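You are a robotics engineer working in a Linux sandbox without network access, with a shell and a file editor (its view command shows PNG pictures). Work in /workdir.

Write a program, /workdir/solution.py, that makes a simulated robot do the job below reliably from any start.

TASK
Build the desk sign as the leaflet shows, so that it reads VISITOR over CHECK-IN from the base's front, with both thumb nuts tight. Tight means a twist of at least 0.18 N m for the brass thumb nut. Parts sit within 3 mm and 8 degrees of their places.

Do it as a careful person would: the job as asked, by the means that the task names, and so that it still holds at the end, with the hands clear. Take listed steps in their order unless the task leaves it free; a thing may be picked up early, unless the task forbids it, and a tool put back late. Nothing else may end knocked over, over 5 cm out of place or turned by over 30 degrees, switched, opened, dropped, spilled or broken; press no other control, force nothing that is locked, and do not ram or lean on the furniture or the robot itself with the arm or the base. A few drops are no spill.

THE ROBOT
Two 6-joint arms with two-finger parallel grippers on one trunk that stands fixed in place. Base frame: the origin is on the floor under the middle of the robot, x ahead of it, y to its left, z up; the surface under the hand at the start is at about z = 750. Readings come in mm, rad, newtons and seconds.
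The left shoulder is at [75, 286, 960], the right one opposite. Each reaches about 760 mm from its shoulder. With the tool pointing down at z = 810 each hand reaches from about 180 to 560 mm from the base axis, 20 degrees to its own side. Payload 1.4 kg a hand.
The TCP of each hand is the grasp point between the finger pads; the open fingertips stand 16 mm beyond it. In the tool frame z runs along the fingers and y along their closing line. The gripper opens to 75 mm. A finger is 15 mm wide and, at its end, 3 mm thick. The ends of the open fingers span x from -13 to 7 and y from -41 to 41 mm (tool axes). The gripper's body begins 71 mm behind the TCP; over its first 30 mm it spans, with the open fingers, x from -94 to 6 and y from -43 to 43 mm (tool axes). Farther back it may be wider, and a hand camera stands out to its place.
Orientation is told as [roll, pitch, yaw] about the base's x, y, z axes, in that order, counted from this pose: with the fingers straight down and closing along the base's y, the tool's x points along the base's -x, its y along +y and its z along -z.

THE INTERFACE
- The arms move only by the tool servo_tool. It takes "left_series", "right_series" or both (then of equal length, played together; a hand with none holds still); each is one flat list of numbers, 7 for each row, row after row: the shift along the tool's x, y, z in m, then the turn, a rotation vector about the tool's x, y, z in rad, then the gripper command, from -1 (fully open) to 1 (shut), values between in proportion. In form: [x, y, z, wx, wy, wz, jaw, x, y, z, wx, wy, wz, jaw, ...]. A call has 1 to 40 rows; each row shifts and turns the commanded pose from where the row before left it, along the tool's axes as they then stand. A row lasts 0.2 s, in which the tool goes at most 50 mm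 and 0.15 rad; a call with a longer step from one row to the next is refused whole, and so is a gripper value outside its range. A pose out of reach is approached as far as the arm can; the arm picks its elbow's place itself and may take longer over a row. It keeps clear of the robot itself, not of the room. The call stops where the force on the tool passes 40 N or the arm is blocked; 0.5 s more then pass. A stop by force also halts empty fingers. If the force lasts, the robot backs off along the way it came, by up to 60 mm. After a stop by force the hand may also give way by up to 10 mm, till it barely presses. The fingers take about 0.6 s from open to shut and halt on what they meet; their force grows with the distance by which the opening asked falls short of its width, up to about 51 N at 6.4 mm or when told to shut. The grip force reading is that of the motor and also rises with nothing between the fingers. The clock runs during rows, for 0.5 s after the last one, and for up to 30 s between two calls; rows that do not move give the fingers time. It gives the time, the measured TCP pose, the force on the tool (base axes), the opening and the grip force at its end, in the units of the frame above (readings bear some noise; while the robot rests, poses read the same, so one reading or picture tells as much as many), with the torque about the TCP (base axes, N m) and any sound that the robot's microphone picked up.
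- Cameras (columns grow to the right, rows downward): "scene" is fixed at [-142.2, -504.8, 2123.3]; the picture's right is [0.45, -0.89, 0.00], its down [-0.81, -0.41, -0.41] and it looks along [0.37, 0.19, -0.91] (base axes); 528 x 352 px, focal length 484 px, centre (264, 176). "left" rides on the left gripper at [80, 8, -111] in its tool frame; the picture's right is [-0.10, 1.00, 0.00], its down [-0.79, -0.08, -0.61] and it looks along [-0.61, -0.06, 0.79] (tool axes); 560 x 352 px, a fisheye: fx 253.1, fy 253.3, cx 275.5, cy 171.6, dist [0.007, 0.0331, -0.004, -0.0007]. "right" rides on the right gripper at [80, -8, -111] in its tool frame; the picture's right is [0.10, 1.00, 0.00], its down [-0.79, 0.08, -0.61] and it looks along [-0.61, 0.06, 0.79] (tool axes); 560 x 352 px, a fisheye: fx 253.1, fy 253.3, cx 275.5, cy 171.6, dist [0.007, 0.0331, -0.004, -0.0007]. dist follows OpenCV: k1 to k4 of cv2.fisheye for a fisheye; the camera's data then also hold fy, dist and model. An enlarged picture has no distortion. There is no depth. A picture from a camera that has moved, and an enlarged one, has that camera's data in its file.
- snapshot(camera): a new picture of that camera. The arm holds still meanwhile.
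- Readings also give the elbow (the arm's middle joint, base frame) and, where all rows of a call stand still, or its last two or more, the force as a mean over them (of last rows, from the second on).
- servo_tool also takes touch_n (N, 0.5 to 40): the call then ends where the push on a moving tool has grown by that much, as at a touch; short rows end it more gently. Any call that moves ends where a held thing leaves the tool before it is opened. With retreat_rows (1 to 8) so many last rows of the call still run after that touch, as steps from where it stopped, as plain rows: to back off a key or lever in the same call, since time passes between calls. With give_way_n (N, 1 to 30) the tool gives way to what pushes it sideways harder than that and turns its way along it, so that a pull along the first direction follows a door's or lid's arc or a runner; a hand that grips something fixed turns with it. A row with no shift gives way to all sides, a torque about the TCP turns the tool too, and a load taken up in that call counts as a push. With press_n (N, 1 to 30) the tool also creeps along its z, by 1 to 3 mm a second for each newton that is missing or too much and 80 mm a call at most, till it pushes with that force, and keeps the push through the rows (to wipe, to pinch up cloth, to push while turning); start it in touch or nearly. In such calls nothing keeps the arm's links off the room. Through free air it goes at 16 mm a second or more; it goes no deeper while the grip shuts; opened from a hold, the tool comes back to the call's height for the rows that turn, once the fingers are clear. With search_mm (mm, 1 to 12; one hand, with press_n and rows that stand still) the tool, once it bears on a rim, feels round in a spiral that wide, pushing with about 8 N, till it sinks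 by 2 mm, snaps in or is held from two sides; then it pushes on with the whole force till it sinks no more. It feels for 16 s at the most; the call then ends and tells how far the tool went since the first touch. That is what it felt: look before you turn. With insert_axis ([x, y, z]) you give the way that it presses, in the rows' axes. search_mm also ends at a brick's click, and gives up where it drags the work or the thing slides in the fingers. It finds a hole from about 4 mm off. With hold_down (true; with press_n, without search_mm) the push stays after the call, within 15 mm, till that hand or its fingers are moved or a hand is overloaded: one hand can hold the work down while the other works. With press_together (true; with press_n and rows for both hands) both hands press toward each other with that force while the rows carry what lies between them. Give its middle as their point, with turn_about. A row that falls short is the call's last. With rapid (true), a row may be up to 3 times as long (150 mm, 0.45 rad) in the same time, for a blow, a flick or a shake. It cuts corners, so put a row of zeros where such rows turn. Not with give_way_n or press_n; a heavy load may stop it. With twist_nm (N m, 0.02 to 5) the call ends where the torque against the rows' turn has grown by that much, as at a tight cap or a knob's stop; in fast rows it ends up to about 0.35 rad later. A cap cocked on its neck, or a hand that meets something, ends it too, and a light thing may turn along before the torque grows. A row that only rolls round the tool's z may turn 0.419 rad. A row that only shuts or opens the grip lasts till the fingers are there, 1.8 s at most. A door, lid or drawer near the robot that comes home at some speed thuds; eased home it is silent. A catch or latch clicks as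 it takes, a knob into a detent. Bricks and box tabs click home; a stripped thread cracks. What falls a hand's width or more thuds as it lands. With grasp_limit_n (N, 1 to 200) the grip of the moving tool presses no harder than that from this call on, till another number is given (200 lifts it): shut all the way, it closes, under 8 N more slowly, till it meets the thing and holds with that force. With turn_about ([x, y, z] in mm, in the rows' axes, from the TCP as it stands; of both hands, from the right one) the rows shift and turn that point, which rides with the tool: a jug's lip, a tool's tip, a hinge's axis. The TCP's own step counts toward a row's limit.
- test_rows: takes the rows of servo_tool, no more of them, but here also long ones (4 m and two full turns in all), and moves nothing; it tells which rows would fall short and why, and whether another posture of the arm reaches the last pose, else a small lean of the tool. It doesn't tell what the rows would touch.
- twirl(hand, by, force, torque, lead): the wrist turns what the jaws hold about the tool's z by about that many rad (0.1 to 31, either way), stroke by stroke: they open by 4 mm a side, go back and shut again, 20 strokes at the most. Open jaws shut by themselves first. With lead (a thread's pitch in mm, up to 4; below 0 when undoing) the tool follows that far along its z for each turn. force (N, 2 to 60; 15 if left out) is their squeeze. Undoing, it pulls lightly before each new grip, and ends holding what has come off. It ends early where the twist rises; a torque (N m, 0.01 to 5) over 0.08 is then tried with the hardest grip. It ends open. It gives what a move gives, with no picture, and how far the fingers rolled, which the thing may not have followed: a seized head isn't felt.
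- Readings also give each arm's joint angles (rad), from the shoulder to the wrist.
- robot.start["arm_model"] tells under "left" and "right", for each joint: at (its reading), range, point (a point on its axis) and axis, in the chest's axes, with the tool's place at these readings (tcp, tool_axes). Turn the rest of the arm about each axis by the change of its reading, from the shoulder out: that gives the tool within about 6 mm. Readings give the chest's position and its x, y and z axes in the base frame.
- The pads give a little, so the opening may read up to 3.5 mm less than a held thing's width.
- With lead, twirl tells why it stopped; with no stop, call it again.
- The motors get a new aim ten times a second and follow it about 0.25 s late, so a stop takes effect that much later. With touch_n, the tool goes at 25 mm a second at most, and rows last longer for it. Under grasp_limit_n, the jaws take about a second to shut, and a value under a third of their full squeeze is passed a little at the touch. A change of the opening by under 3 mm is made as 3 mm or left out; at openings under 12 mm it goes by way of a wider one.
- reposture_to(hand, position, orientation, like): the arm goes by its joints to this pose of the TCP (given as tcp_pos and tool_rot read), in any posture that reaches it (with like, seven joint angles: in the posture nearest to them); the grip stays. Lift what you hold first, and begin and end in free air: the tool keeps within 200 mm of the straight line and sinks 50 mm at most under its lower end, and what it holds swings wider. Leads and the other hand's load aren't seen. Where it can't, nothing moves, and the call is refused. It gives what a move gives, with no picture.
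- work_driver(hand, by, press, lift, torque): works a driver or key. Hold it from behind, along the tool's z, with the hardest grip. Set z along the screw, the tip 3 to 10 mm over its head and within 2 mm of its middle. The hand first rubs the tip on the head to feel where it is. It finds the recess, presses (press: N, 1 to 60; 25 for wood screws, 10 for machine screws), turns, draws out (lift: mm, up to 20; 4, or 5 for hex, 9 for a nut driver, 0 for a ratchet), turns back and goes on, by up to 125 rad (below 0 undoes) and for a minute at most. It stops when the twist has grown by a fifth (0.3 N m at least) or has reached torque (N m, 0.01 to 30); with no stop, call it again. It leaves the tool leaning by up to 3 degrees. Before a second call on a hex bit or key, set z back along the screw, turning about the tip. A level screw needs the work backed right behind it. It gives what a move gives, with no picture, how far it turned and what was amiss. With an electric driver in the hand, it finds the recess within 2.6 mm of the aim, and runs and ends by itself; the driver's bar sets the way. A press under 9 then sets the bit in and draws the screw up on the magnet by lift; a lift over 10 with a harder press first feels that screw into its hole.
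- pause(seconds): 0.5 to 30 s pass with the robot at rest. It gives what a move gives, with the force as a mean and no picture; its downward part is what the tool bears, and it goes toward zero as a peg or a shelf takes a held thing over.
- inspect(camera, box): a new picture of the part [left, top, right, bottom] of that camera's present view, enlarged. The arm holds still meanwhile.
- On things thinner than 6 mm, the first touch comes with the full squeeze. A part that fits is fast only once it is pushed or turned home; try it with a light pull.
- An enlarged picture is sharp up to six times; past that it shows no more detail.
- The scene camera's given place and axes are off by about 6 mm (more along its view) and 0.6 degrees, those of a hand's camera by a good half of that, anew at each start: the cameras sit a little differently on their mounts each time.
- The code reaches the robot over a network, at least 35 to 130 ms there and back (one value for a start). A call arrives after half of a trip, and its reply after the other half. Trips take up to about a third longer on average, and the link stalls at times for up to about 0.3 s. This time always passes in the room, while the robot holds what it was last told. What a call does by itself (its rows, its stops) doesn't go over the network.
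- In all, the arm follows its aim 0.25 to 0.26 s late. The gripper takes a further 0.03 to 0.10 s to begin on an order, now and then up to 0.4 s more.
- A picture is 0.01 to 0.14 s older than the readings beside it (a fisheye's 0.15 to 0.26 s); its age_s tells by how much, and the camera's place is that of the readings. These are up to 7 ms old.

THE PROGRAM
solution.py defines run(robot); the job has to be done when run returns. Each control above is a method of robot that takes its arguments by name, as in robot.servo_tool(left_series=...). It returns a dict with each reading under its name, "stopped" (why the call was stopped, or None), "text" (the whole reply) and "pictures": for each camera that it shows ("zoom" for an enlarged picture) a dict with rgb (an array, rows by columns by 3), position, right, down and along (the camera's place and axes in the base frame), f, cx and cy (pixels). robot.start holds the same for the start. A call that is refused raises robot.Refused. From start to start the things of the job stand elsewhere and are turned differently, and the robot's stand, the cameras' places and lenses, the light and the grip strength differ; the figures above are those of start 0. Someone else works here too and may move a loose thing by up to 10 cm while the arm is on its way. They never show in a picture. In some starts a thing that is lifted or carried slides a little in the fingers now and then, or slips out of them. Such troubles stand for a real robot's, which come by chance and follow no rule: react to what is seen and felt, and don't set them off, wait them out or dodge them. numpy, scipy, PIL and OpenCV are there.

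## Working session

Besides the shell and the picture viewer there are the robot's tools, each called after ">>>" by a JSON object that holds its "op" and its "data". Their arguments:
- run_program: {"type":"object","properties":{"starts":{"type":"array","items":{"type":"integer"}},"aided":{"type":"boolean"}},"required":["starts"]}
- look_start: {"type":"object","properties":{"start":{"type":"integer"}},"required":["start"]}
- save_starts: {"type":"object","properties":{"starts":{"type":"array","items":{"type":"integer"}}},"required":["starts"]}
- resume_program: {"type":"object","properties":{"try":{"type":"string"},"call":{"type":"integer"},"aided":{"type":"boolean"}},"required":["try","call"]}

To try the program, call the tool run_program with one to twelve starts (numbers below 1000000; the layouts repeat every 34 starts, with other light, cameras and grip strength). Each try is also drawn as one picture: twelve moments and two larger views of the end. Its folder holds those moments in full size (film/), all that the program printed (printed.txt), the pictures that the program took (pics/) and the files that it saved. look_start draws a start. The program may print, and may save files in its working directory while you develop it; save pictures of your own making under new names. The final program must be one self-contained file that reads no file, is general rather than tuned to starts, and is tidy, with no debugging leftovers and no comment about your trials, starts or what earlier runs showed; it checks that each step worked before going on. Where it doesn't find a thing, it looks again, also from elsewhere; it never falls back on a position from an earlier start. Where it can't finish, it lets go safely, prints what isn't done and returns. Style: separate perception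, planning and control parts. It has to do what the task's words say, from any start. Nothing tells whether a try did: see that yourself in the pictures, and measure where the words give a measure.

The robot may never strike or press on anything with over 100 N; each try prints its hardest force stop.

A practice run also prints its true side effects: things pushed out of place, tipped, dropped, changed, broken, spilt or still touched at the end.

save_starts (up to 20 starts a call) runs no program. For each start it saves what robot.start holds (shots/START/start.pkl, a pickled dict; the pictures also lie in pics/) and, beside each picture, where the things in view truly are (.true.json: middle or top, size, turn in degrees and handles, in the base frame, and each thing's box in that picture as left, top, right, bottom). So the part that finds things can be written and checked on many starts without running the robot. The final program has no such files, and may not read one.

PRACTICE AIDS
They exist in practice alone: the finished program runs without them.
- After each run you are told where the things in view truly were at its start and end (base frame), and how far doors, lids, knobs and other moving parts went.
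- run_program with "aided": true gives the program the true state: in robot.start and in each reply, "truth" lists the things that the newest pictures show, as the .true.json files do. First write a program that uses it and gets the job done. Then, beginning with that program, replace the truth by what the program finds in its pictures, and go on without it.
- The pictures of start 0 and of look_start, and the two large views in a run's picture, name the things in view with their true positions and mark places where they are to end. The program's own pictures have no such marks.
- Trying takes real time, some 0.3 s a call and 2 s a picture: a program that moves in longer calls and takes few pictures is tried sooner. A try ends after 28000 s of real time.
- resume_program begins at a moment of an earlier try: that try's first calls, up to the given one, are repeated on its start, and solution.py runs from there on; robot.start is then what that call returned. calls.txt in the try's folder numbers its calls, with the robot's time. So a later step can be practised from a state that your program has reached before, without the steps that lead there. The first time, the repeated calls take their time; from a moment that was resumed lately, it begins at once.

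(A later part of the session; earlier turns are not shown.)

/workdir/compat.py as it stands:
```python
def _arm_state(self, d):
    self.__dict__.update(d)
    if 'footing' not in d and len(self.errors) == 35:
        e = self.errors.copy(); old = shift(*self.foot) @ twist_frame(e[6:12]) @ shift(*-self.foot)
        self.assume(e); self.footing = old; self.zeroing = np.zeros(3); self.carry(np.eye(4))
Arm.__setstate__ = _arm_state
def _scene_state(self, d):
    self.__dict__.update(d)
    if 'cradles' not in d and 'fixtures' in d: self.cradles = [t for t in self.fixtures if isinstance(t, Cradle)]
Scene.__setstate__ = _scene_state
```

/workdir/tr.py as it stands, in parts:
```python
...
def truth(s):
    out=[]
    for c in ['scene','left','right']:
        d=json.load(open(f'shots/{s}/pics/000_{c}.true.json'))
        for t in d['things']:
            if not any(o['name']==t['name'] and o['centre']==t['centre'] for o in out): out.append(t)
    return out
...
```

```bash
cd /workdir && ls runs/041_start97/*.pkl runs/041_start100/job*.pkl runs/041_start95/job*.pkl | tr '\n' ' ' | sed 's#runs/##g'; echo; time python q45.py runs/041_start97/job0535.pkl 186 -322; cat pl2.py; cat tr.py | head -40; cat jb.py
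```

```text
041_start100/job0046.pkl 041_start100/job0111.pkl 041_start100/job0152.pkl 041_start100/job0194.pkl 041_start100/job0216.pkl 041_start100/job0263.pkl 041_start100/job0302.pkl 041_start100/job0325.pkl 041_start100/job0349.pkl 041_start100/job0401.pkl 041_start100/job0496.pkl 041_start100/job0513.pkl 041_start100/job0534.pkl 041_start100/job0577.pkl 041_start100/job0603.pkl 041_start100/job0628.pkl 041_start100/job0679.pkl 041_start100/job0682.pkl 041_start100/job0697.pkl 041_start100/job0705.pkl 041_start100/job0707.pkl 041_start100/job0714.pkl 041_start100/job0716.pkl 041_start100/job0723.pkl 041_start100/job0725.pkl 041_start100/job0732.pkl 041_start100/job0734.pkl 041_start100/job0741.pkl 041_start100/job0743.pkl 041_start100/job0750.pkl 041_start95/job0046.pkl 041_start95/job0114.pkl 041_start95/job0154.pkl 041_start95/job0214.pkl 041_start95/job0254.pkl 041_start95/job0280.pkl 041_start95/job0319.pkl 041_start95/job0359.pkl 041_start95/job0382.pkl 041_start95/job0442.pkl 041_start95/job0486.pkl 041_start95/job0511.pkl 041_start95/job0547.pkl 041_start95/job0589.pkl 041_start95/job0616.pkl 041_start95/job0659.pkl 041_start95/job0716.pkl 041_start95/job0756.pkl 041_start95/job0785.pkl 041_start95/job0893.pkl 041_start95/job0899.pkl 041_start95/job0910.pkl 041_start95/job0916.pkl 041_start95/job0927.pkl 041_start95/job0933.pkl 041_start95/job0944.pkl 041_start95/job0950.pkl 041_start95/job0961.pkl 041_start95/job0977.pkl 041_start95/job0988.pkl 041_start95/job0994.pkl 041_start95/job1005.pkl 041_start95/job1011.pkl 041_start95/job1022.pkl 041_start95/job1046.pkl 041_start95/job1057.pkl 041_start97/job0046.pkl 041_start97/job0108.pkl 041_start97/job0147.pkl 041_start97/job0195.pkl 041_start97/job0234.pkl 041_start97/job0276.pkl 041_start97/job0323.pkl 041_start97/job0334.pkl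 041_start97/job0359.pkl 041_start97/job0404.pkl 041_start97/job0446.pkl 041_start97/job0468.pkl 041_start97/job0498.pkl 041_start97/job0521.pkl 041_start97/job0523.pkl 041_start97/job0533.pkl 041_start97/job0535.pkl 041_start97/job0544.pkl 041_start97/job0546.pkl 041_start97/job0555.pkl 041_start97/job0557.pkl 041_start97/job0566.pkl 041_start97/job0568.pkl 041_start97/job0577.pkl 041_start97/job0579.pkl 041_start97/job0588.pkl 041_start97/job0590.pkl 041_start97/job0599.pkl 041_start97/k0072_confirm.pkl 041_start97/k0078_hand.pkl 041_start97/k0080_hand.pkl 041_start97/k0087_confirm.pkl 041_start97/k0094_hand.pkl 041_start97/k0096_hand.pkl 041_start97/k0100_hand.pkl 041_start97/k0110_confirm.pkl 041_start97/k0117_hand.pkl 041_start97/k0119_hand.pkl 041_start97/k0126_confirm.pkl 041_start97/k0133_hand.pkl 041_start97/k0135_hand.pkl 041_start97/k0139_hand.pkl 041_start97/k0150_confirm.pkl 041_start97/k0159_hand.pkl 041_start97/k0161_hand.pkl 041_start97/k0171_confirm.pkl 041_start97/k0179_hand.pkl 041_start97/k0181_hand.pkl 041_start97/k0183_hand.pkl 041_start97/k0187_hand.pkl 041_start97/k0198_confirm.pkl 041_start97/k0203_hand.pkl 041_start97/k0205_hand.pkl 041_start97/k0214_confirm.pkl 041_start97/k0220_hand.pkl 041_start97/k0222_hand.pkl 041_start97/k0226_hand.pkl 041_start97/k0236_confirm.pkl 041_start97/k0243_hand.pkl 041_start97/k0245_hand.pkl 041_start97/k0254_confirm.pkl 041_start97/k0259_hand.pkl 041_start97/k0262_hand.pkl 041_start97/k0264_hand.pkl 041_start97/k0268_hand.pkl 041_start97/k0279_confirm.pkl 041_start97/k0285_hand.pkl 041_start97/k0287_hand.pkl 041_start97/k0297_confirm.pkl 041_start97/k0306_hand.pkl 041_start97/k0309_hand.pkl 041_start97/k0311_hand.pkl 041_start97/k0315_hand.pkl 041_start97/k0334_update.pkl 041_start97/k0336_confirm.pkl 041_start97/k0342_hand.pkl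 041_start97/k0345_hand.pkl 041_start97/k0347_hand.pkl 041_start97/k0351_hand.pkl 041_start97/k0361_confirm.pkl 041_start97/k0365_confirm.pkl 041_start97/k0371_hand.pkl 041_start97/k0374_hand.pkl 041_start97/k0382_confirm.pkl 041_start97/k0388_hand.pkl 041_start97/k0390_hand.pkl 041_start97/k0392_hand.pkl 041_start97/k0396_hand.pkl 041_start97/k0415_confirm.pkl 041_start97/k0421_hand.pkl 041_start97/k0424_hand.pkl 041_start97/k0444_rise.pkl 041_start97/k0446_rise.pkl 041_start97/k0448_confirm.pkl 041_start97/k0454_hand.pkl 041_start97/k0456_hand.pkl 041_start97/k0460_hand.pkl 041_start97/k0470_confirm.pkl 041_start97/k0474_confirm.pkl 041_start97/k0483_hand.pkl 041_start97/k0485_hand.pkl 041_start97/k0489_hand.pkl 041_start97/k0500_confirm.pkl 041_start97/k0505_hand.pkl 041_start97/k0507_hand.pkl 041_start97/k0509_hand.pkl 041_start97/k0513_hand.pkl 041_start97/k0533_update.pkl 041_start97/k0544_update.pkl 041_start97/k0555_update.pkl 041_start97/k0566_update.pkl 041_start97/k0577_update.pkl 041_start97/k0588_update.pkl 041_start97/k0599_update.pkl 041_start97/survey0.pkl 
[[  -1.     -0.09   -0.    186.67]
 [   0.09   -1.      0.   -321.61]
 [  -0.      0.      1.    774.  ]
 [   0.      0.      0.      1.  ]] [ 3.4  1.2 -0. ] 0.1059030602036976 [-4.74  0.98 -5.96]
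at Base 125
     -2.20 right w12 z[-0.35 -0.54 -0.77] x[-0.42 -0.64  0.64] tip[ 2.  3. -8.] c6.6 [ 0.46  0.65  2.32  0.82 -0.35 -0.37]
     -2.62 right w12 z[-0.35 -0.54 -0.77] x[-0.42 -0.64  0.64] tip[ -0.  -0. -14.] c6.1 [ 0.45  0.67  2.34  0.78 -0.35 -0.38]
at Rail 98
     -2.64 right w12 z[-0.27 -0.42 -0.87] x[-0.47 -0.73  0.5 ] tip[ 5.  8. 16.] c7.6 [ 0.42  0.39  2.42  0.81 -0.29 -0.46]
     -2.66 right w12 z[-0.35 -0.54 -0.77] x[-0.42 -0.64  0.64] tip[ 5.  7. -2.] c8.1 [ 0.47  0.64  2.3   0.85 -0.34 -0.36]
at Stand 72
     -5.43 right w32 z[-0.16 -0.07 -0.98] x[-0.91 -0.38  0.17] tip[ 2.  1. 15.] c10.1 [ 0.04  0.1   2.56  0.67 -0.08 -0.3 ]
     -6.21 right w32 z[-0.16 -0.07 -0.98] x[-0.91 -0.38  0.17] tip[1. 0. 7.] c8.6 [ 0.04  0.13  2.58  0.63 -0.08 -0.3 ]
at Tile 2
     -3.41 right w12 z[-0.42 -0.64 -0.64] x[-0.35 -0.54  0.77] tip[ 3.  5. 18.] c8.1 [ 0.5   0.74  2.2   1.04 -0.39 -0.28]
     -5.29 right w12 z[-0.42 -0.64 -0.64] x[-0.35 -0.54  0.77] tip[ 0.  0. 13.] c6.6 [ 0.49  0.75  2.22  1.   -0.4  -0.29]
at Tray 3
     -3.68 right w12 z[-0.3   0.71 -0.64] x[-0.25  0.59  0.77] tip[ 3. -7.  6.] c7.6 [-0.74  0.81  2.12  1.06  0.29  0.35]
     -5.30 right w12 z[-0.34  0.8  -0.5 ] x[-0.19  0.46  0.87] tip[ 3. -6. 17.] c8.1 [-0.76  0.95  2.01  1.22  0.32  0.28]
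at desk 206
     -2.50 right w12 z[-0.28 -0.82 -0.5 ] x[-0.16 -0.47  0.87] tip[ 2.  6. 17.] c5.3 [ 0.68  0.88  2.18  1.07 -0.49 -0.26]
     -5.68 right w12 z[-0.3   0.71 -0.64] x[-0.25  0.59  0.77] tip[ 3. -7. -7.] c8.1 [-0.74  0.86  2.11  1.02  0.29  0.35]
at guard 1068
     -1.25 right w12 z[-0.28 -0.82 -0.5 ] x[-0.16 -0.47  0.87] tip[ 1.  3. 21.] c7.4 [ 0.67  0.86  2.2   1.06 -0.5  -0.26]
     -2.12 right w12 z[-0.28 -0.82 -0.5 ] x[-0.16 -0.47  0.87] tip[ 0.  0. 19.] c5.9 [ 0.66  0.86  2.21  1.05 -0.51 -0.27]
far 6
     -9.00 right w32 z[ 0.47 -0.16 -0.87] x[ 0.82 -0.28  0.5 ] tip[  6.  -2. -23.] c5.8 [ 0.87   nan   nan   nan -0.49 -1.93]
     -9.00 right w32 z[ 0.51  0.08 -0.86] x[ 0.86 -0.15  0.5 ] tip[  6.   3. -23.] c4.6 [-1.29   nan   nan   nan  0.5   2.06]
joint0 117
     0.02 right w32 z[ 0.76  0.12 -0.64] x[0.64 0.1  0.77] tip[ 1.  0. -1.] c7.3 [-2.18  0.75  3.03  0.04  0.55  0.66]
     0.02 right w32 z[ 0.76  0.12 -0.64] x[0.64 0.1  0.77] tip[  1.   0. -14.] c7.8 [-2.18  0.87  3.01 -0.05  0.55  0.66]
joint1 46
     -0.23 right w30 z[ 0.5  -0.04 -0.87] x[ 0.86 -0.08  0.5 ] tip[-1.  0.  2.] c2.5 [-1.36 -1.77  3.26  1.5   0.46  1.97]
     -0.25 right w32 z[ 0.49 -0.16 -0.86] x[ 0.87 -0.01  0.5 ] tip[3. 1. 9.] c5.1 [ 0.86 -1.79  3.24  1.49 -0.5  -2.23]
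joint2 333
     0.05 right w32 z[ 0.64 -0.42 -0.64] x[ 0.54 -0.35  0.77] tip[ 1. -1. -1.] c10.1 [ 1.69  0.71  3.    0.08 -0.63 -0.61]
     0.05 right w30 z[ 0.34 -0.03 -0.94] x[-0.94  0.08 -0.34] tip[-0.  0.  1.] c1.0 [-0.19 -0.5   3.01  0.32  0.01 -0.04]
joint3 2
     -2.47 right w32 z[ 0.49 -0.16 -0.86] x[ 0.87 -0.01  0.5 ] tip[  6.  -4. -23.] c4.6 [ 0.4   3.49  3.25 -4.   -0.36 -2.7 ]
     -2.78 right w32 z[ 0.75 -0.16 -0.64] x[-0.65 -0.05 -0.76] tip[  1.  -3. -20.] c7.2 [ 0.2   3.44  3.2  -4.32 -0.33  0.15]
joint5 1016
     0.05 right w12 z[ 0.08 -0.51 -0.86] x[ 0.15  0.86 -0.5 ] tip[-1. -6.  3.] c2.1 [ 0.24 -0.29  2.92  0.6  -0.55  2.01]
     0.05 right w12 z[-0.07  0.16 -0.98] x[ 0.38 -0.91 -0.17] tip[ 0. -0.  0.] c5.6 [-0.09 -0.23  2.85  0.64  0.13 -2.01]
"""planner-only walk through the whole job"""
from pl import *
def assign(sc,s):
    T=[t for t in truth(s) if 'tile' in t['name']]; left=[]
    for tile in sc.all_loose(Tile):
        t=min(T,key=lambda t:np.linalg.norm(tile.place-t['centre']))
        if np.linalg.norm(tile.place-t['centre'])<15:
            tile.letter='-' if 'dash' in t['name'] else t['name'].split()[1].upper()
            if t['tilt']==0:
                tile.pose=frame(rot_z(np.radians(t['yaw']+90)),t['centre'])
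            elif tile.pose[2,0]>0.3: tile.pose=tile.pose@HALF_TURNS[1]
        else: left.append(tile)
    have=[t.letter for t in sc.all_loose(Tile)]; need=list(LOWER_ROW+UPPER_ROW)
    for h in have:
        if h in need: need.remove(h)
    for t,l in zip(left,need): t.letter=l
class W:
    def __init__(s,sc,arms): s.sc=sc; s.arms=list(arms.values()); s.q={a:read_posture(a,PARKED[a.side]) for a in s.arms}; s.act=arms['right']; s.cpu=0; s.worst=0; s.n=0; s.dist=0
    def go(s,arm,q,pts,held=None,tag=''):
        if arm is not s.act:
            a=s.act; s.act=arm; s._go(a,read_posture(a,PARKED[a.side]),gripper_points(40),None,'park')
        s._go(arm,q,pts,held,tag)
    def _go(s,arm,q,pts,held,tag):
        t0=time.time()
        r=None if q is None else plan_route(arm,s.q[arm],q,pts,Obstacles(s.sc.things(held)))
        s.worst=max(s.worst,time.time()-t0)
        if r is None:
            print('      NO ROUTE',tag,arm.side,q); ob=Obstacles(s.sc.things(held))
            if q is not None:
              for e in (s.q[arm],q): print('        ',arm.true_tool(e)[:3,3],e,'clear',round(ob.clearance(transform(arm.true_tool(e),pts)),1),[round(c) for c,_ in ways_out(arm,e,pts,ob)])
        else: s.dist+=(np.abs(np.diff([s.q[arm],*r],axis=0))*LEVERS).max(1).sum()
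        if q is not None: s.q[arm]=q
    def fetch(s,thing,goal,shun=()):
        t0=time.time(); plan=Transfer(s.sc,thing,s.arms,goal,shun); found=plan.first_hold(); dt=time.time()-t0; s.cpu+=dt; s.worst=max(s.worst,dt); s.n+=1
        if found is None:
            near=sorted([t for t in s.sc.loose if t is not thing and not isinstance(t,Rail) and thing.distance(t.place)<110],key=lambda t:thing.distance(t.place))
            if not near or shun: raise Trouble('no way')
            print('    blocker',near[0].name,near[0].place.round(),'of',thing.place.round()); return s.fetch(near[0],None,[thing])
        arm,g,alias,stage=found
        thing.pose=thing.pose@alias; tool=thing.pose@g.entry; APPROACH=leeway(arm,tool,backed,APPROACHES); LIFT=leeway(arm,tool,raised,LIFTS)
        if g.entry is not g.tool: print('    skew',thing.name,thing.place.round(),rotation_vector(g.entry@inverse(g.tool))/DEG,gs(g),round(dt,1))
        if V: print('    ',thing.name,getattr(thing,'letter',''),thing.place.round(),arm.side,gs(g),'steep',round(tool[2,2],2),'->',stage and (stage.rest[:3,3].round(),stage.rest[2,:3].round()),round(dt,1))
        s.go(arm,arm.joints_for(backed(tool,APPROACH),margin=0),gripper_points(g.gap),None,'pick')
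        s.q[arm]=arm.joints_for(raised(tool,LIFT),margin=0); s.pts=np.r_[gripper_points(round(g.width)),load_points(thing,inverse(g.tool))]
        if stage is None: return arm,g
        T=stage.release@g.tool; APPROACH=leeway(arm,T,backed,APPROACHES); LIFT=leeway(arm,T,raised,LIFTS)
        s.go(arm,arm.joints_for(raised(stage.release@g.tool,LIFT),margin=0),s.pts,thing,'stage')
        s.q[arm]=arm.joints_for(backed(stage.release@g.tool,APPROACH),margin=0); thing.pose=stage.rest
V=os.environ.get('V'); APPROACH=35
for s in map(int,sys.argv[1:]):
    sc,arms=scene_of(s); assign(sc,s); R=arms['right']; w=W(sc,arms); print(s,sc.base.place,len(sc.all_loose(Tile)),len(sc.all_loose(Nut)),flush=True)
    host=sc.base
    for slotted in (True,False):
        for i,l in enumerate(host.row):
          try:
            slots=[Slot(host,i,side) for side in (-1,1)]; ob=Obstacles([t for t in sc.things() if t not in sc.all_loose(Tile)])
            costs=functools.lru_cache(None)(lambda g:[x.cost(R,g,ob) for x in slots])
            goal=lambda a,g:min(costs(g)) if a is R else np.inf
            tile=min([t for t in sc.all_loose(Tile) if t.letter==l],key=lambda t:np.linalg.norm(t.place-sc.base.place))
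            for k in range(5):
                h=w.fetch(tile,goal)
                if h: break
            else: raise Trouble('loop')
            if k>1: print('   ',l,k+1,'fetches')
            g=h[1]; sl=slots[np.argmin(costs(g))]
            w.go(R,R.joints_for(sl.leaning(Seating.HIGH)@g.tool,margin=0),w.pts,tile,'slot'); w.q[R]=R.joints_for(backed(sl.seat@g.tool,APPROACH))
          except (Trouble,ValueError) as e: print('    FAIL',l,e,tile.place,tile.pose[2,:3])
          sc.build_in(tile,Slot(host,i).seat)
        rail=[r for r in sc.all_loose(Rail) if r.slotted==slotted][0]; ob=Obstacles(sc.things(rail))
        try:
            for k in range(3):
                h=w.fetch(rail,lambda a,g:rail_cost(a,g,rail,sc.base,ob) if a is R else np.inf)
                if h: break
            g=h[1]; w.go(R,R.joints_for(sc.base.pose@shift(-30,0,POST_TIP+30)@g.tool,margin=0),w.pts,rail,'rail'); w.q[R]=R.joints_for(backed(sc.base.pose@shift(0,0,rail.seat)@g.tool,APPROACH))
        except Trouble as e: print('    FAIL',e)
        sc.build_in(rail,sc.base.pose@shift(0,0,rail.seat)); host=rail
    for post in Base.posts:
        tip=transform(sc.base.pose,(*post,POST_TIP))
        if not sc.all_loose(Nut): print('   no nut'); continue
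        nut=min(sc.all_loose(Nut),key=lambda n:np.linalg.norm(n.place-tip))
        try:
            for k in range(5):
                nut.pose=nut.pose_like(nut.pose); h=w.fetch(nut,lambda a,g:nut_cost(a,g,tip))
                if h: break
            else: raise Trouble('loop')
            a,g=h; Y=starting_yaws(a,tip,g.tool); q=a.joints_for(frame(rot_z(Y[0]),tip+(NUT_HOVER+8)*UP)@g.tool); w.go(a,q,w.pts,nut,'nut'); TT=turning_tool(a,tip); w.q[a]=q
            print('    nut',k+1,a.side,round(g.tool[0,2],2),len(Y),'|',round(TT[0,2],2),len(stroke_yaws(a,tip,TT,TURNING_HEIGHTS)))
        except Trouble as e: print('    FAIL',e,nut.place,nut.pose[2,:3])
        sc.build_in(nut,sc.base.pose@shift(*post,NUT_SEAT))
    print(f'   fetches {w.n} cpu {w.cpu:.0f} worst {w.worst:.1f} dist {w.dist:.0f}',flush=True)
import json,glob,pickle
def truth(s):
    out=[]
    for c in ['scene','left','right']:
        d=json.load(open(f'shots/{s}/pics/000_{c}.true.json'))
        for t in d['things']:
            if not any(o['name']==t['name'] and o['centre']==t['centre'] for o in out): out.append(t)
    return out
if __name__=='__main__':
  for s in range(34):
    T=truth(s); d=pickle.load(open(f'shots/{s}/start.pkl','rb'))
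    print(s,len(T),'L',d['left_tcp_pos'],'R',d['right_tcp_pos'],'cam',d['pictures']['scene']['position'],d['pictures']['scene']['f'])
    print('    ',' '.join(f"{t['name'].replace('letter ','').replace(' tile','').replace(' rail','R')}({t['centre'][0]:.0f},{t['centre'][1]:.0f},{t['centre'][2]:.0f}|{t['yaw']:.0f}{'|T'+str(t['tilt']) if t['tilt'] else ''})" for t in T))
from rd import *
import zlib, io
def jload(path):
    job=U(io.BytesIO(zlib.decompress(open(path,'rb').read()))).load(); return job
real	0m10.413s
user	0m10.079s
sys	0m0.109s
```

```bash
cd /workdir && cat src/20_arm.py; sed -n 1,200p src/30_shapes.py
```

```text
# ======================================================================================
# Models: the arms
# ======================================================================================

SIZES = np.array([264.0, 252.24, 44.0, 0.0, 166.3])  # upper arm, forearm, from wrist to TCP
WRIST_LINK, ELBOW_BEND = 74.0, 1.811
JOINT_LOW = np.array([-2.2, -1.536, 0.035, -1.536, -1.536, -2.059])
JOINT_HIGH = np.array([2.2, 2.059, 3.054, 1.536, 1.536, 2.059])
HOME = np.array([0.0, 0.44, 1.44, 1.26, 0.0, 0.0])
MAX_GAP = 75.0


class Arm:
    """Kinematics of one arm, and how its true pose departs from the one that is read.

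    Joints: azimuth, shoulder, elbow, wrist pitch, wrist roll, spin. The errors are joint
    offsets, the foot's tilt and the TCP's error at HOME, the camera's mount, sag under gravity,
    backlash and link sizes. The readings are zeroed at HOME by a shift of the whole arm.
    """

    OFFSET, FOOT, MOUNT, SAG, PLAY, SIZE = (slice(0, 6), slice(6, 12), slice(12, 18), slice(18, 24),
                                            slice(24, 30), slice(30, 35))
    UNITS = np.repeat([DEG, 1.0, DEG, 1.0, DEG, 1.0], [9, 3, 3, 3, 12, 5])
    TYPICAL = UNITS * np.r_[(0, 0.5, 0, -0.5, 0, 0), (0.1, -0.95, 0, -0.3, 0.3, 1.5), np.zeros(6),
                            (0.32, 0, 0.07, 0.13, 0.7, -0.6), (-0.15, -0.06, -0.03, -0.05, -0.09, -0.07),
                            (1.2, 0.4, 0.6, 0, -1.9)]
    SPREAD = UNITS * np.r_[(0.5, 0.25, 0.45, 2.5, 2.0, 2.3), (0.25, 0.4, 0.2, 0.8, 0.8, 1.0),
                           (0.22, 0.24, 0.16, 2.2, 2.2, 4.3), (0.08, 0.25, 0.03, 0.06, 0.06, 0.2),
                           [0.025] * 6, (0.7, 0.7, 0.8, 0.6, 0.6)]

    def __init__(self, side, mount):
        self.side, self.mount = side, mount
        self.foot = np.array([60.0, -300.0 if side == "right" else 300.0, 960.0])
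        self.assume(self.TYPICAL)

    def assume(self, errors):
        """Take these to be the arm's errors."""
        self.errors, self.sizes, self.zeroing = errors, SIZES + errors[self.SIZE], np.zeros(3)
        self.true_mount = self.mount @ twist_frame(errors[self.MOUNT])
        self.footing = frame(rotation(errors[self.FOOT][:3]), self.foot) @ shift(*-self.foot)
        self.zeroing = (self.forward(HOME) - self.true_tool(HOME))[:3, 3] + errors[self.FOOT][3:]
        self.footing = shift(*self.zeroing) @ self.footing
        return self

    def carry(self, motion):
        """Change the errors so that the true poses follow a rigid motion of the room."""
        errors = self.errors.copy()
        errors[self.FOOT] = np.r_[rotation_vector(motion @ self.footing),
                                  (motion @ self.true_tool(HOME) - self.forward(HOME))[:3, 3]]
        self.assume(errors)

    @staticmethod
    def _slopes(joints):
        """How far the upper arm, the forearm and the wrist link point below the level."""
        return np.cumsum(joints[1:4]) - [np.pi / 2, ELBOW_BEND, np.pi / 2]

    def skeleton(self, joints, sizes=SIZES):
        """Places of the shoulder, the elbow and the two wrist joints."""
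        slopes = self._slopes(joints)
        links = np.array([*sizes[:2], WRIST_LINK])
        out = 20 + np.r_[0, np.cumsum(links * np.cos(slopes))]
        down = np.r_[0, np.cumsum(links * np.sin(slopes))]
        return self.foot + np.c_[out * np.cos(joints[0]), out * np.sin(joints[0]), -down]

    def forward(self, joints, sizes=SIZES):
        pitch = self._slopes(joints)[2] - np.pi / 2
        axes = tool_down((0, 0, 0), joints[0], pitch, joints[4])[:3, :3] @ rot_z(joints[5])
        return frame(axes, self.skeleton(joints, sizes)[3] + axes @ sizes[2:])

    def backward(self, poses, sizes=SIZES):
        """Joints for read poses, regardless of their ranges; NaN where they are too far."""
        axes, (upper, fore) = poses[..., :3, :3], sizes[:2]
        x, y, z = np.moveaxis(poses[..., :3, 3] - axes @ sizes[2:] - self.foot, -1, 0)
        azimuth = np.arctan2(y, x)
        cos, sin = np.cos(azimuth)[..., None], np.sin(azimuth)[..., None]
        ahead = cos * axes[..., 0, :] + sin * axes[..., 1, :]
        aside = cos * axes[..., 1, :] - sin * axes[..., 0, :]
        pitch = np.arctan2(-ahead[..., 2], -axes[..., 2, 2])
        roll, spin = np.arcsin(np.clip(aside[..., 2], -1, 1)), np.arctan2(aside[..., 0], aside[..., 1])
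        out, down = np.hypot(x, y) - 20 + WRIST_LINK * np.sin(pitch), -z - WRIST_LINK * np.cos(pitch)
        cosine = (out**2 + down**2 - upper**2 - fore**2) / (2 * upper * fore)
        bend = np.arccos(np.where(np.abs(cosine) > 1, np.nan, cosine))
        shoulder = np.pi / 2 + np.arctan2(down, out) - np.arctan2(fore * np.sin(bend), upper + fore * cosine)
        elbow = bend - np.pi / 2 + ELBOW_BEND
        return np.stack([azimuth, shoulder, elbow, pitch + np.pi - shoulder - elbow, roll, spin], -1)

    def point_rates(self, joints, point):
        """How fast a point of the tool moves with each joint."""
        places = [transform(self.forward(joints + step), point) for step in np.eye(7, 6) * 1e-4]
        return (np.array(places[:6]) - places[6]) / 1e-4

    @staticmethod
    def bend(joints):
        """How far the elbow is from straight."""
        return joints[..., 2] + np.pi / 2 - ELBOW_BEND

    def _stretch(self, joints):
        """The elbow's bend, and the zeroing's part along the arm as a share of its length."""
        along = self.zeroing[0] * np.cos(joints[..., 0]) + self.zeroing[1] * np.sin(joints[..., 0])
        return self.bend(joints), np.abs(along) / SIZES[:2].sum()

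    def room(self, joints):
        """How far the joints are from the nearest end of range, or from too straight an elbow."""
        bend, share = self._stretch(joints)
        return np.minimum(np.minimum(joints - JOINT_LOW, JOINT_HIGH - joints).min(-1),
                          bend - np.maximum(0.14, np.sqrt(6 * share)))

    def _bending(self, joints, preload):
        """How far the joints truly lie beyond their readings. The zeroing acts through the
        elbow, and so falls short where that is nearly straight."""
        slopes = self._slopes(joints)
        upper, fore, hand = np.cos(slopes) * [1, 1, np.cos(joints[4])]
        sideways = np.sin(slopes[2]) * np.sin(joints[4])
        loads = self.errors[self.SAG] * [upper, fore, hand, fore, hand, sideways]
        bend, share = self._stretch(joints)
        short = 2 * np.arccos(np.cos(bend / 2) * np.cos(share / np.sin(max(bend, 0.2) / 2))) - abs(bend)
        sag = np.array([0, loads[:3].sum() - 0.49 * short, loads[3] + short, loads[4] - 0.51 * short, loads[5], 0])
        return self.errors[self.OFFSET] + sag + self.errors[self.PLAY] * preload

    def true_tool(self, joints, preload=0.0):
        return self.footing @ self.forward(joints + self._bending(joints, preload), self.sizes)

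    def true_camera(self, joints, preload=0.0):
        return self.true_tool(joints, preload) @ self.true_mount

    def camera_response(self, joints, preload):
        """The camera's twist, in its own axes, for one spread of each error."""
        back = inverse(self.true_camera(joints, preload))
        moved = [back @ copy.copy(self).assume(self.errors + step).true_camera(joints, preload)
                 for step in np.diag(self.SPREAD) * 0.01]
        return np.array([np.r_[rotation_vector(m), m[:3, 3]] for m in moved]).T / 0.01

    def _true_joints(self, tools):
        return self.backward(inverse(self.footing) @ tools, self.sizes)

    def rough_joints(self, tools):
        """About the joint readings at which the tool truly has these poses."""
        return self._true_joints(tools) - self.errors[self.OFFSET]

    def joints_for(self, tool, preload=0.0, margin=0.03):
        """Joint readings at which the tool truly has this pose; None if out of reach."""
        bent = self._true_joints(tool)
        if np.isnan(bent).any():
            return None
        joints = bent - self.errors[self.OFFSET]
        for _ in range(8):
            joints, before = bent - self._bending(joints, preload), joints
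            if np.abs(joints - before).max() < 0.003:
                break
        return joints if self.room(joints) > margin else None


def preload_of(command, joints):
    """To which side of its backlash each joint is driven, from -1 to 1."""
    return np.clip((command - joints) / 0.0015, -1, 1)

# ======================================================================================
# Models: the things of the job and the gripper
# ======================================================================================
# Every part's x points away from the reader, its y to the reader's left and its z up.

DESK = 750.0
TILE = np.array([12.0, 30.0, 48.0])
SLOT_SIZE, SLOT_PITCH, SLOT_DEPTH = (13.2, 31.2), 34.0, 7.0
LOWER_ROW, UPPER_ROW = "CHECK-IN", "VISITOR"
HALF_LENGTH, POST_Y = 168.0, 152.0
PLATE_TOP, BASE_TOP = 6.0, 22.0
POST_STEPS = ((8.5, 63.5), (6.0, 119.5), (3.0, 143.5))
POST_TIP = POST_STEPS[-1][1]
NUT_HEAD, NUT_COLLAR, NUT_SEAT = (12.7, -3.0, 8.0), (8.0, -8.0, -3.0), 137.5
TRAY_TOP, TRAY_FLOOR, CRADLE_TOP = 11.0, 5.0, 14.0

# What tells the inner side of an edge from the outer one; from RIDGE on any change will do.
BLUE, WARM, BRASS, BRIGHT, DARK, DIM, RIDGE, BORE = range(8)
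Edges = namedtuple("Edges", "points along inward cue")


def join_edges(parts):
    parts = [Edges(np.zeros((0, 3)), np.zeros((0, 3)), np.zeros((0, 3)), np.zeros(0, int)), *parts]
    return Edges(*(np.concatenate(column) for column in zip(*parts)))


def line_edge(start, end, inward, cue, step=3.0, trim=1.5):
    start, end = np.array(start, float), np.array(end, float)
    length = np.linalg.norm(end - start)
    along = (end - start) / length
    count = max(2, int(length / step))
    points = start + np.linspace(trim, length - trim, count)[:, None] * along
    return Edges(points, np.tile(along, (count, 1)), np.tile(inward, (count, 1)) * 1.0,
                 np.full(count, cue))


def ring_edge(radius, height, centre, cue, outside=False, count=16):
    points = circle(radius, height, count, centre)
    radial = circle(1, 0, count)
    return Edges(points, np.cross(UP, radial), radial if outside else -radial, np.full(count, cue))


def box_outline(eye, low, high, cue, step, bevel=0.0, pinched=None):
    """The edges of a box that bound it as seen from the eye. If it is pinched along an axis, all
    edges in view that run from finger to finger count, and the more."""
    bounds, axes, parts = np.array([low, high], float), np.eye(3), []
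    facing = np.array([eye < bounds[0], eye > bounds[1]])
    for a, b, c in ((0, 1, 2), (0, 2, 1), (1, 2, 0)):
        for i, j in itertools.product((0, 1), (0, 1)):
            faces = int(facing[i, a]) + facing[j, b]
            if faces == 1 or (faces == 2 and c == pinched):
                inward = (1 - 2 * i) * axes[a] + (1 - 2 * j) * axes[b]
                corner = bounds[i, a] * axes[a] + bounds[j, b] * axes[b] + bevel * inward
                style = (DIM if faces == 1 else RIDGE, np.ptp(bounds[:, c]) / 20) if c == pinched else (cue, step)
                parts.append(line_edge(*corner + bounds[:, c, None] * axes[c], inward, *style))
    return parts


def cylinder_outline(eye, radius, bottom, top, centre, cue, step=3.0):
    offset = eye[:2] - centre
    if np.linalg.norm(offset) < radius + 3:
        return []
    parts = []
    for side in (-1, 1):
        angle = heading(offset) + side * np.arccos(radius / np.linalg.norm(offset))
        radial = np.array([np.cos(angle), np.sin(angle), 0])
        foot = np.r_[centre, 0] + radius * radial
        parts.append(line_edge(foot + bottom * UP, foot + top * UP, -radial, cue, step))
    return parts


def slot_y(index, count):
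    return ((count - 1) / 2 - index) * SLOT_PITCH


def slot_rims(count, height):
    x, y = np.array(SLOT_SIZE) / 2
    parts = []
    for middle in slot_y(np.arange(count), count):
        for s in (-1, 1):
            parts.append(line_edge((s * x, middle - y, height), (s * x, middle + y, height),
                                   (s, 0, 0), BRIGHT, 5.0, 3.0))
            parts.append(line_edge((-x, middle + s * y, height), (x, middle + s * y, height),
                                   (0, s, 0), BRIGHT, 3.0, 2.5))
    return parts


class Thing:
    """A rigid part: its pose, its convex pieces and the edges by which it is seen."""

    solids, pinched = (), None
    slack = (0.5 * DEG, 0.5)  # how far it may be off square and off the middle between the pads
    steadiness = 0.016  # the agreement that it takes to believe in a slide, per mm or degree

    def __init__(self, pose):
        self.pose = pose

    @property
    def bulk(self):
        """The pieces that a hand keeps clear of."""
        return self.solids

    @property
    def corners(self):
        return transform(self.pose, np.concatenate([solid.corners for solid in self.solids]))

    @property
    def place(self):
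        return self.pose[:3, 3]

    def distance(self, points):
        local = transform(inverse(self.pose), points)
        return np.min([solid.distance(local) for solid in self.solids], axis=0)


class Tile(Thing):
    """Its origin is its middle; the letter is on the face toward -x."""

    solids = (Solid.box(-TILE / 2, TILE / 2),)
    radius, colour, name = 30.0, "blue", "a tile"
    core = box_corners((-2, -9, -17), (2, 9, 17))
    letter, stood, slack = None, False, (0.05 * DEG, 0.15)

    @property
    def aliases(self):
        """Turns that leave it looking the same, as far as is known. One that was found standing
        keeps its upper end."""
        same = not self.stood and (self.letter is None or self.letter in SAME_UPSIDE_DOWN)
        return [np.eye(4), *[frame(rot_x(np.pi))] * same]

    def pose_like(self, other):
        """Of the poses in which it fills the same room, the one most like another."""
        poses = [self.pose @ np.diag([x, y, x * y, 1]) for x in (1, -1) for y in (1, -1)]
        return max(poses, key=lambda pose: np.trace(pose[:3, :3].T @ other[:3, :3]))

    def outline(self, eye):
        return join_edges(box_outline(eye, -TILE / 2, TILE / 2, BLUE, 3.0, 0.25, self.pinched))


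class Nut(Thing):
    """Its origin is its middle; z runs from the collar to the knurled head."""

    solids = (Solid.cylinder(*NUT_HEAD), Solid.cylinder(*NUT_COLLAR))
    radius, colour, name = 16.0, "brass", "a thumb nut"
    core = circle(8, 3, 8)
    aliases = [frame(rot_z(angle * DEG)) for angle in range(0, 360, 15)]

    def pose_like(self, other):
        """Its pose with its y level, so that the fingers can close along it."""
        axis = self.pose[:3, 2]
        level = unit(np.cross(UP, axis)) if abs(axis[2]) < 0.9999 else other[:3, 1] * (1, 1, 0)
        return frame(np.c_[np.cross(unit(level), axis), unit(level), axis], self.place)

    def outline(self, eye):
        parts = []
        for radius, bottom, top in (NUT_HEAD, NUT_COLLAR):
            parts += cylinder_outline(eye, radius, bottom, top, (0, 0), BRASS, 2.0)
            for height, up in ((bottom, -1), (top, 1)):
                ring = ring_edge(radius, height, (0, 0), BRASS, count=32)
                bounds = ((eye[2] - height) * up > 0) != (((ring.points - eye) * ring.inward).sum(1) > 0)
                ring = ring._replace(inward=ring.inward - up * UP)
                parts.append(Edges(*(column[bounds] for column in ring)))
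        edges = join_edges(parts)
        beyond = eye + 2 * (edges.points - 0.5 * edges.inward - eye)
        bounds = ~np.any([solid.hides(eye, beyond) for solid in self.solids], axis=0)
        bores = [ring_edge(3.1, height, (0, 0), BORE, count=24)
                 for height in (NUT_HEAD[2], NUT_COLLAR[1]) if unit(eye - height * UP)[2] * np.sign(height) > 0.25]
        return join_edges([Edges(*(column[bounds] for column in edges)), *bores])


class Tray(Thing):
    """A flat block with a grid of slots and the peg for a nut."""

    solids = (Solid.box((-100, -85, 0), (100, 85, TRAY_TOP)),
              *(Solid.cylinder(2.5, TRAY_TOP, TRAY_TOP + 9, (-75, y)) for y in (-52, 0)))
    slots = [(x, y) for x in (75, 0) for y in (-52, 0, 52)] + [(-75, 52)]
    radius = 135.0


class Cradle(Thing):
    """A plate with two bars, across which the rails lie side by side."""

    solids = (Solid.box((-52, -98, 0), (52, 98, 4)),
              *(Solid.box((-52, y - 8, 0), (52, y + 8, CRADLE_TOP)) for y in (-90, 90)))
    radius, lanes = 115.0, (-31, 31)


class Leaflet(Thing):
    """A leaning board; its origin is the middle of its foot."""

    face = frame(rot_y(30 * DEG))
    solids = (Solid(np.r_[transform(face, box_corners((0, -212, 0), (6, 212, 308))),
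                          box_corners((0, -212, 0), (170, 212, 0))]),)
    radius = 380.0
    plan_middle, plan_half = np.array([0, -100, 51.0]), np.array([0, 92.4, 22.4])

    def outline(self, eye):
        """The edges of the sign's dark plan, which is printed at the lower right."""
        ways = np.array([(0, -1, -1), (0, 1, -1), (0, 1, 1), (0, -1, 1)])
```

```bash
cd /workdir && cat pl.py | head -30; ls sc | head -50 | tr '\n' ' '; python - <<'E'
from tr import truth
import numpy as np
for s in range(34):
    T=truth(s)
    out=[]
    for t in T:
        c=t['centre']; n=t['name'].replace('letter ','').replace(' tile','')
        if 'tile' in t['name'] and (abs(c[2]-779)>1.5 or t['tilt']): out.append(f"{n}({c[0]:.0f},{c[1]:.0f},{c[2]:.0f}|{t['yaw']:.0f}{'T'+str(t['tilt']) if t['tilt'] else ''})")
        elif 'nut' in n and (abs(c[2]-769)>1.5 or t['tilt']): out.append(f"NUT({c[0]:.0f},{c[1]:.0f},{c[2]:.0f}T{t['tilt']})")
        elif 'base' in n: out.insert(0,f"B({c[0]:.0f},{c[1]:.0f}|{t['yaw']:.0f})")
    print(s,len(T),' '.join(out))
E
```

```text
"""offline planner test on calibrated scenes"""
from off import *
import tr
import sol as S
exec(open('/workdir/compat.py').read())
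class U(pickle.Unpickler):
    def find_class(s,m,n): return getattr(sol,n) if hasattr(sol,n) and m in('sol','__main__','solution') else super().find_class(m,n)
def scene_of(s):
    return U(open(f'sc/{s}.pkl','rb')).load()
def gs(g): 
    z=g.tool[:3,2]; return f"w{g.width:.0f} z{np.round(z,1)} tip{transform(g.tool,(0,0,16)).round()} c{g.cost:.1f}"
if __name__=='__main__':
  for s in map(int,sys.argv[1:]):
    sc,arms=scene_of(s); R=arms['right']; print(s,sc.base.place)
    for host in (sc.base,[r for r in sc.all_loose(Rail) if r.slotted][0]):
        if host is not sc.base: sc.build_in(host,sc.base.pose@shift(0,0,63.5))
        for i in range(len(host.row)):
            ob=Obstacles([t for t in sc.things() if t not in sc.all_loose(Tile)]); t0=time.time()
            res=sorted([(Slot(host,i,side).cost(R,g,ob)+g.cost,side,round(np.arcsin(g.tool[1,2])/DEG),round(transform(g.tool,(0,0,16))[2])) for g in GRASPS[Tile] for side in (-1,1)])
            print('  ',i,round(time.time()-t0,1),[(round(r[0],1),*r[1:]) for r in res if r[0]<99][:6],sum(r[0]<99 for r in res))
            sc.built.append(Tile(Slot(host,i).seat))
0.pkl 1.pkl 10.pkl 11.pkl 12.pkl 13.pkl 14.pkl 15.pkl 16.pkl 17.pkl 18.pkl 19.pkl 2.pkl 20.pkl 21.pkl 22.pkl 23.pkl 24.pkl 25.pkl 26.pkl 27.pkl 28.pkl 29.pkl 3.pkl 30.pkl 31.pkl 32.pkl 33.pkl 4.pkl 5.pkl 6.pkl 7.pkl 8.pkl 9.pkl 0 16 c(186,-86,774|82) e(517,153,774|-179) c(271,-726,774|-159) k(562,-603,774|-175) dash(344,164,774|169) n(153,-597,774|66) v(287,190,774|-121) i(313,-691,774|169) t(218,56,774|-65) o(506,-478,774|-56)
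1 16 c(317,134,774|112) e(592,69,774|-85) c(289,-284,774|-141) k(661,-454,774|-179) dash(276,36,774|118) n(278,-498,774|-106) v(401,201,764|180T70) i(273,-642,774|-148) t(363,254,774|-98) o(606,-459,774|64)
2 16 c(420,186,774|-167) e(610,36,774|16) c(253,-541,774|59) k(589,-628,774|-43) dash(198,128,774|129) n(264,-318,774|-53) v(283,-113,774|-158) i(346,-636,774|172) t(235,-79,774|67) o(539,-583,774|106)
3 16 c(415,267,774|15) e(574,14,774|18) c(255,-279,774|32) k(665,-505,774|-71) n(309,-289,774|-24) v(309,-102,774|-150) i(437,-634,774|-39) t(254,-143,774|178) o(546,-378,774|-164)
4 16 c(196,117,774|150) e(578,148,774|143) c(416,-623,774|4) k(599,-567,774|90) dash(419,229,774|-14) n(201,-407,774|159) v(194,-79,774|132) i(213,-340,774|167) t(265,-159,774|-108) o(557,-433,774|80)
5 16 c(244,169,774|-66) e(584,92,774|25) c(243,-409,774|-49) k(516,-410,774|-56) dash(217,88,774|69) n(267,-95,774|-80) v(356,311,774|-171) i(239,-220,774|-13) t(256,23,774|-75) o(532,-356,774|85)
6 16 c(213,135,774|-4) e(496,26,774|-67) c(319,-612,774|14) k(517,-536,774|166) dash(211,51,774|29) n(368,-611,774|39) v(243,255,774|94) t(222,-250,774|147) o(493,-414,774|-163)
7 16 c(292,73,774|-154) e(597,15,774|81) c(327,-307,774|-155) k(627,-487,774|-5) dash(295,-26,774|81) n(406,-669,774|-37) i(310,-670,774|-70) t(285,-239,774|165) o(572,-551,774|-122)
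8 16 c(351,216,774|77) e(596,130,774|80) c(225,-521,774|-137) k(438,-450,774|-150) dash(235,-144,774|143) n(229,-637,774|-39) v(231,-241,774|-61) i(251,-439,774|-144) t(263,-191,774|140) o(619,-654,774|-124)
9 16 c(282,274,774|21) e(539,38,774|34) c(187,-597,774|127) k(660,-476,774|49) n(172,-495,774|-53) v(191,132,774|75) i(200,-326,765|18T90) o(480,-598,774|88)
10 16 c(274,98,774|-43) e(521,-20,756|-17T90) c(248,-481,774|-151) k(660,-427,774|73) dash(432,236,774|130) n(466,-631,774|-48) v(276,-15,774|123) i(257,-273,774|-72) t(426,195,774|175) o(667,-494,774|-109)
11 16 c(266,387,774|8) e(578,139,774|-61) c(350,-542,774|90) k(541,-440,774|91) dash(217,244,774|-150) n(276,-288,774|-130) v(234,83,774|10) o(658,-378,774|122)
12 16 c(300,1,774|-154) e(555,165,774|-61) c(304,-390,765|166T90) k(512,-452,774|-115) dash(196,-182,774|-77) n(153,-471,774|-104) v(198,-27,774|-79) i(237,-668,774|89) t(245,-173,774|-74) o(525,-556,774|87)
13 16 c(263,228,774|31) e(540,207,774|120) c(262,-288,774|-91) k(590,-536,774|-99) dash(418,273,774|-40) v(270,-24,774|25) i(231,-437,774|-170) t(268,-80,774|-41) o(646,-373,774|32)
14 16 e(492,15,774|-125) c(149,-537,774|145) k(458,-669,774|153) dash(206,134,774|-123) n(179,-488,774|-15) v(268,215,774|91) i(203,-248,774|0) t(308,204,774|-129) o(494,-620,774|142)
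15 16 e(544,281,774|146) c(196,-354,756|-116T90) k(410,-348,774|29) dash(308,303,774|-4) v(199,57,774|-25) i(280,-600,774|-98) o(485,-367,774|-167)
16 16 c(221,26,774|-47) e(532,303,774|-177) c(376,-299,774|158) k(601,-399,774|94) dash(378,343,774|-83) n(199,-501,774|153) v(258,-53,774|-14) i(413,-510,774|-146) o(629,-486,774|0)
17 16 c(342,279,774|128) e(616,206,774|-140) c(358,-629,774|0) k(528,-366,774|-92) dash(327,327,774|125) n(254,-611,774|69) v(210,-71,774|105) i(216,-548,774|-149) o(564,-498,774|7)
18 16 e(495,228,774|-21) c(302,-526,774|168) k(610,-558,774|89) dash(340,-211,774|96) n(283,-329,774|40) v(333,48,774|158) i(441,-400,774|177) t(304,-55,774|100) o(674,-580,774|-95)
19 16 c(192,124,756|-99T90) e(472,86,774|-146) c(229,-198,774|126) k(558,-459,774|-125) dash(204,81,774|-155) n(317,-600,774|163) v(294,275,774|-169) i(159,-489,774|-104) t(251,307,774|70) o(473,-349,774|153)
20 16 c(405,267,774|22) e(618,128,774|-145) c(210,-446,774|-178) k(550,-518,774|-162) dash(237,233,774|49) n(243,-208,774|121) v(196,1,774|-49) i(414,-352,774|-32) t(209,-119,774|46) o(512,-341,774|174)
21 16 c(238,49,774|-110) e(555,18,774|93) c(241,-478,774|131) k(651,-496,774|-14) dash(264,-8,774|39) v(220,117,774|-160) i(225,-542,774|77) t(237,-300,774|-98) o(420,-663,774|79)
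22 16 c(276,-77,774|-92) e(546,217,774|180) c(272,-227,774|-85) k(591,-557,774|161) dash(267,-10,774|-167) n(469,-646,774|8) v(423,216,774|70) i(448,-402,774|14) t(253,133,774|99) o(563,-612,774|-137)
23 16 c(354,347,774|-10) e(581,161,774|8) c(266,-485,774|-36) k(553,-357,774|-93) dash(383,300,774|149) v(240,171,774|115) i(403,-523,774|-135) t(279,-124,774|-118) o(623,-404,774|-53)
24 16 c(394,178,774|146) e(524,155,774|65) c(369,-713,774|76) k(521,-446,774|12) n(304,-543,774|41) v(329,-307,774|-41) i(307,-645,774|90) t(319,-143,774|114) o(576,-487,774|132)
25 16 c(295,-82,774|90) e(430,218,774|129) c(267,-614,774|-92) k(549,-374,774|37) dash(262,190,774|172) n(272,-312,774|113) v(250,-3,774|-13) i(204,-443,774|-156) t(362,271,774|166) o(593,-492,774|70)
26 16 c(223,113,774|163) e(614,46,774|136) c(256,-189,774|-150) k(521,-660,774|69) dash(409,159,774|65) n(257,-343,774|109) v(221,-243,774|65) i(373,-706,774|-43) t(258,-52,774|45) o(608,-626,774|-8)
27 16 c(209,100,774|-123) e(589,42,774|-120) c(184,-661,774|-30) k(517,-486,774|-135) dash(349,168,774|5) n(215,-266,774|-115) v(206,11,774|81) i(170,-493,774|27) o(392,-684,774|-102)
28 16 c(178,234,774|-137) e(401,-8,774|-18) c(226,-199,774|-138) k(484,-594,774|-26) dash(229,-126,774|-162) n(201,-333,774|29) v(179,24,774|-169) i(309,-614,774|-15) t(356,5,774|171) o(496,-462,774|96)
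29 16 c(355,225,774|-43) e(562,44,774|-24) c(162,-508,774|117) k(468,-480,774|-61) dash(199,229,774|-168) n(222,-182,774|70) v(224,69,774|-75) i(186,-322,774|85) t(195,-18,774|-38) o(408,-397,774|4)
30 16 e(604,137,774|-19) c(309,-547,774|175) dash(405,195,774|6) n(415,-647,774|88) v(311,-61,774|3) i(263,-225,774|-106) t(322,170,774|-50) o(605,-565,774|5)
31 16 c(357,304,774|-178) e(580,151,774|48) c(191,-243,774|-177) k(486,-502,774|168) dash(185,324,756|-44T90) n(303,-515,774|156) v(221,137,774|-114) i(187,-57,774|135) t(309,319,774|-16) o(464,-274,774|19)
32 16 c(291,10,774|-152) e(635,-52,774|35) c(272,-377,774|142) k(577,-544,774|23) dash(313,-314,774|39) n(323,-593,774|-108) v(339,-98,774|117) i(248,-661,774|35) t(407,110,774|89) o(690,-668,774|-82)
33 16 e(533,86,774|-9) c(192,-431,774|-143) k(548,-618,774|-84) dash(369,176,774|86) n(182,-617,774|86) v(215,27,774|-170) i(240,-439,774|-26) o(588,-581,774|-45)
```

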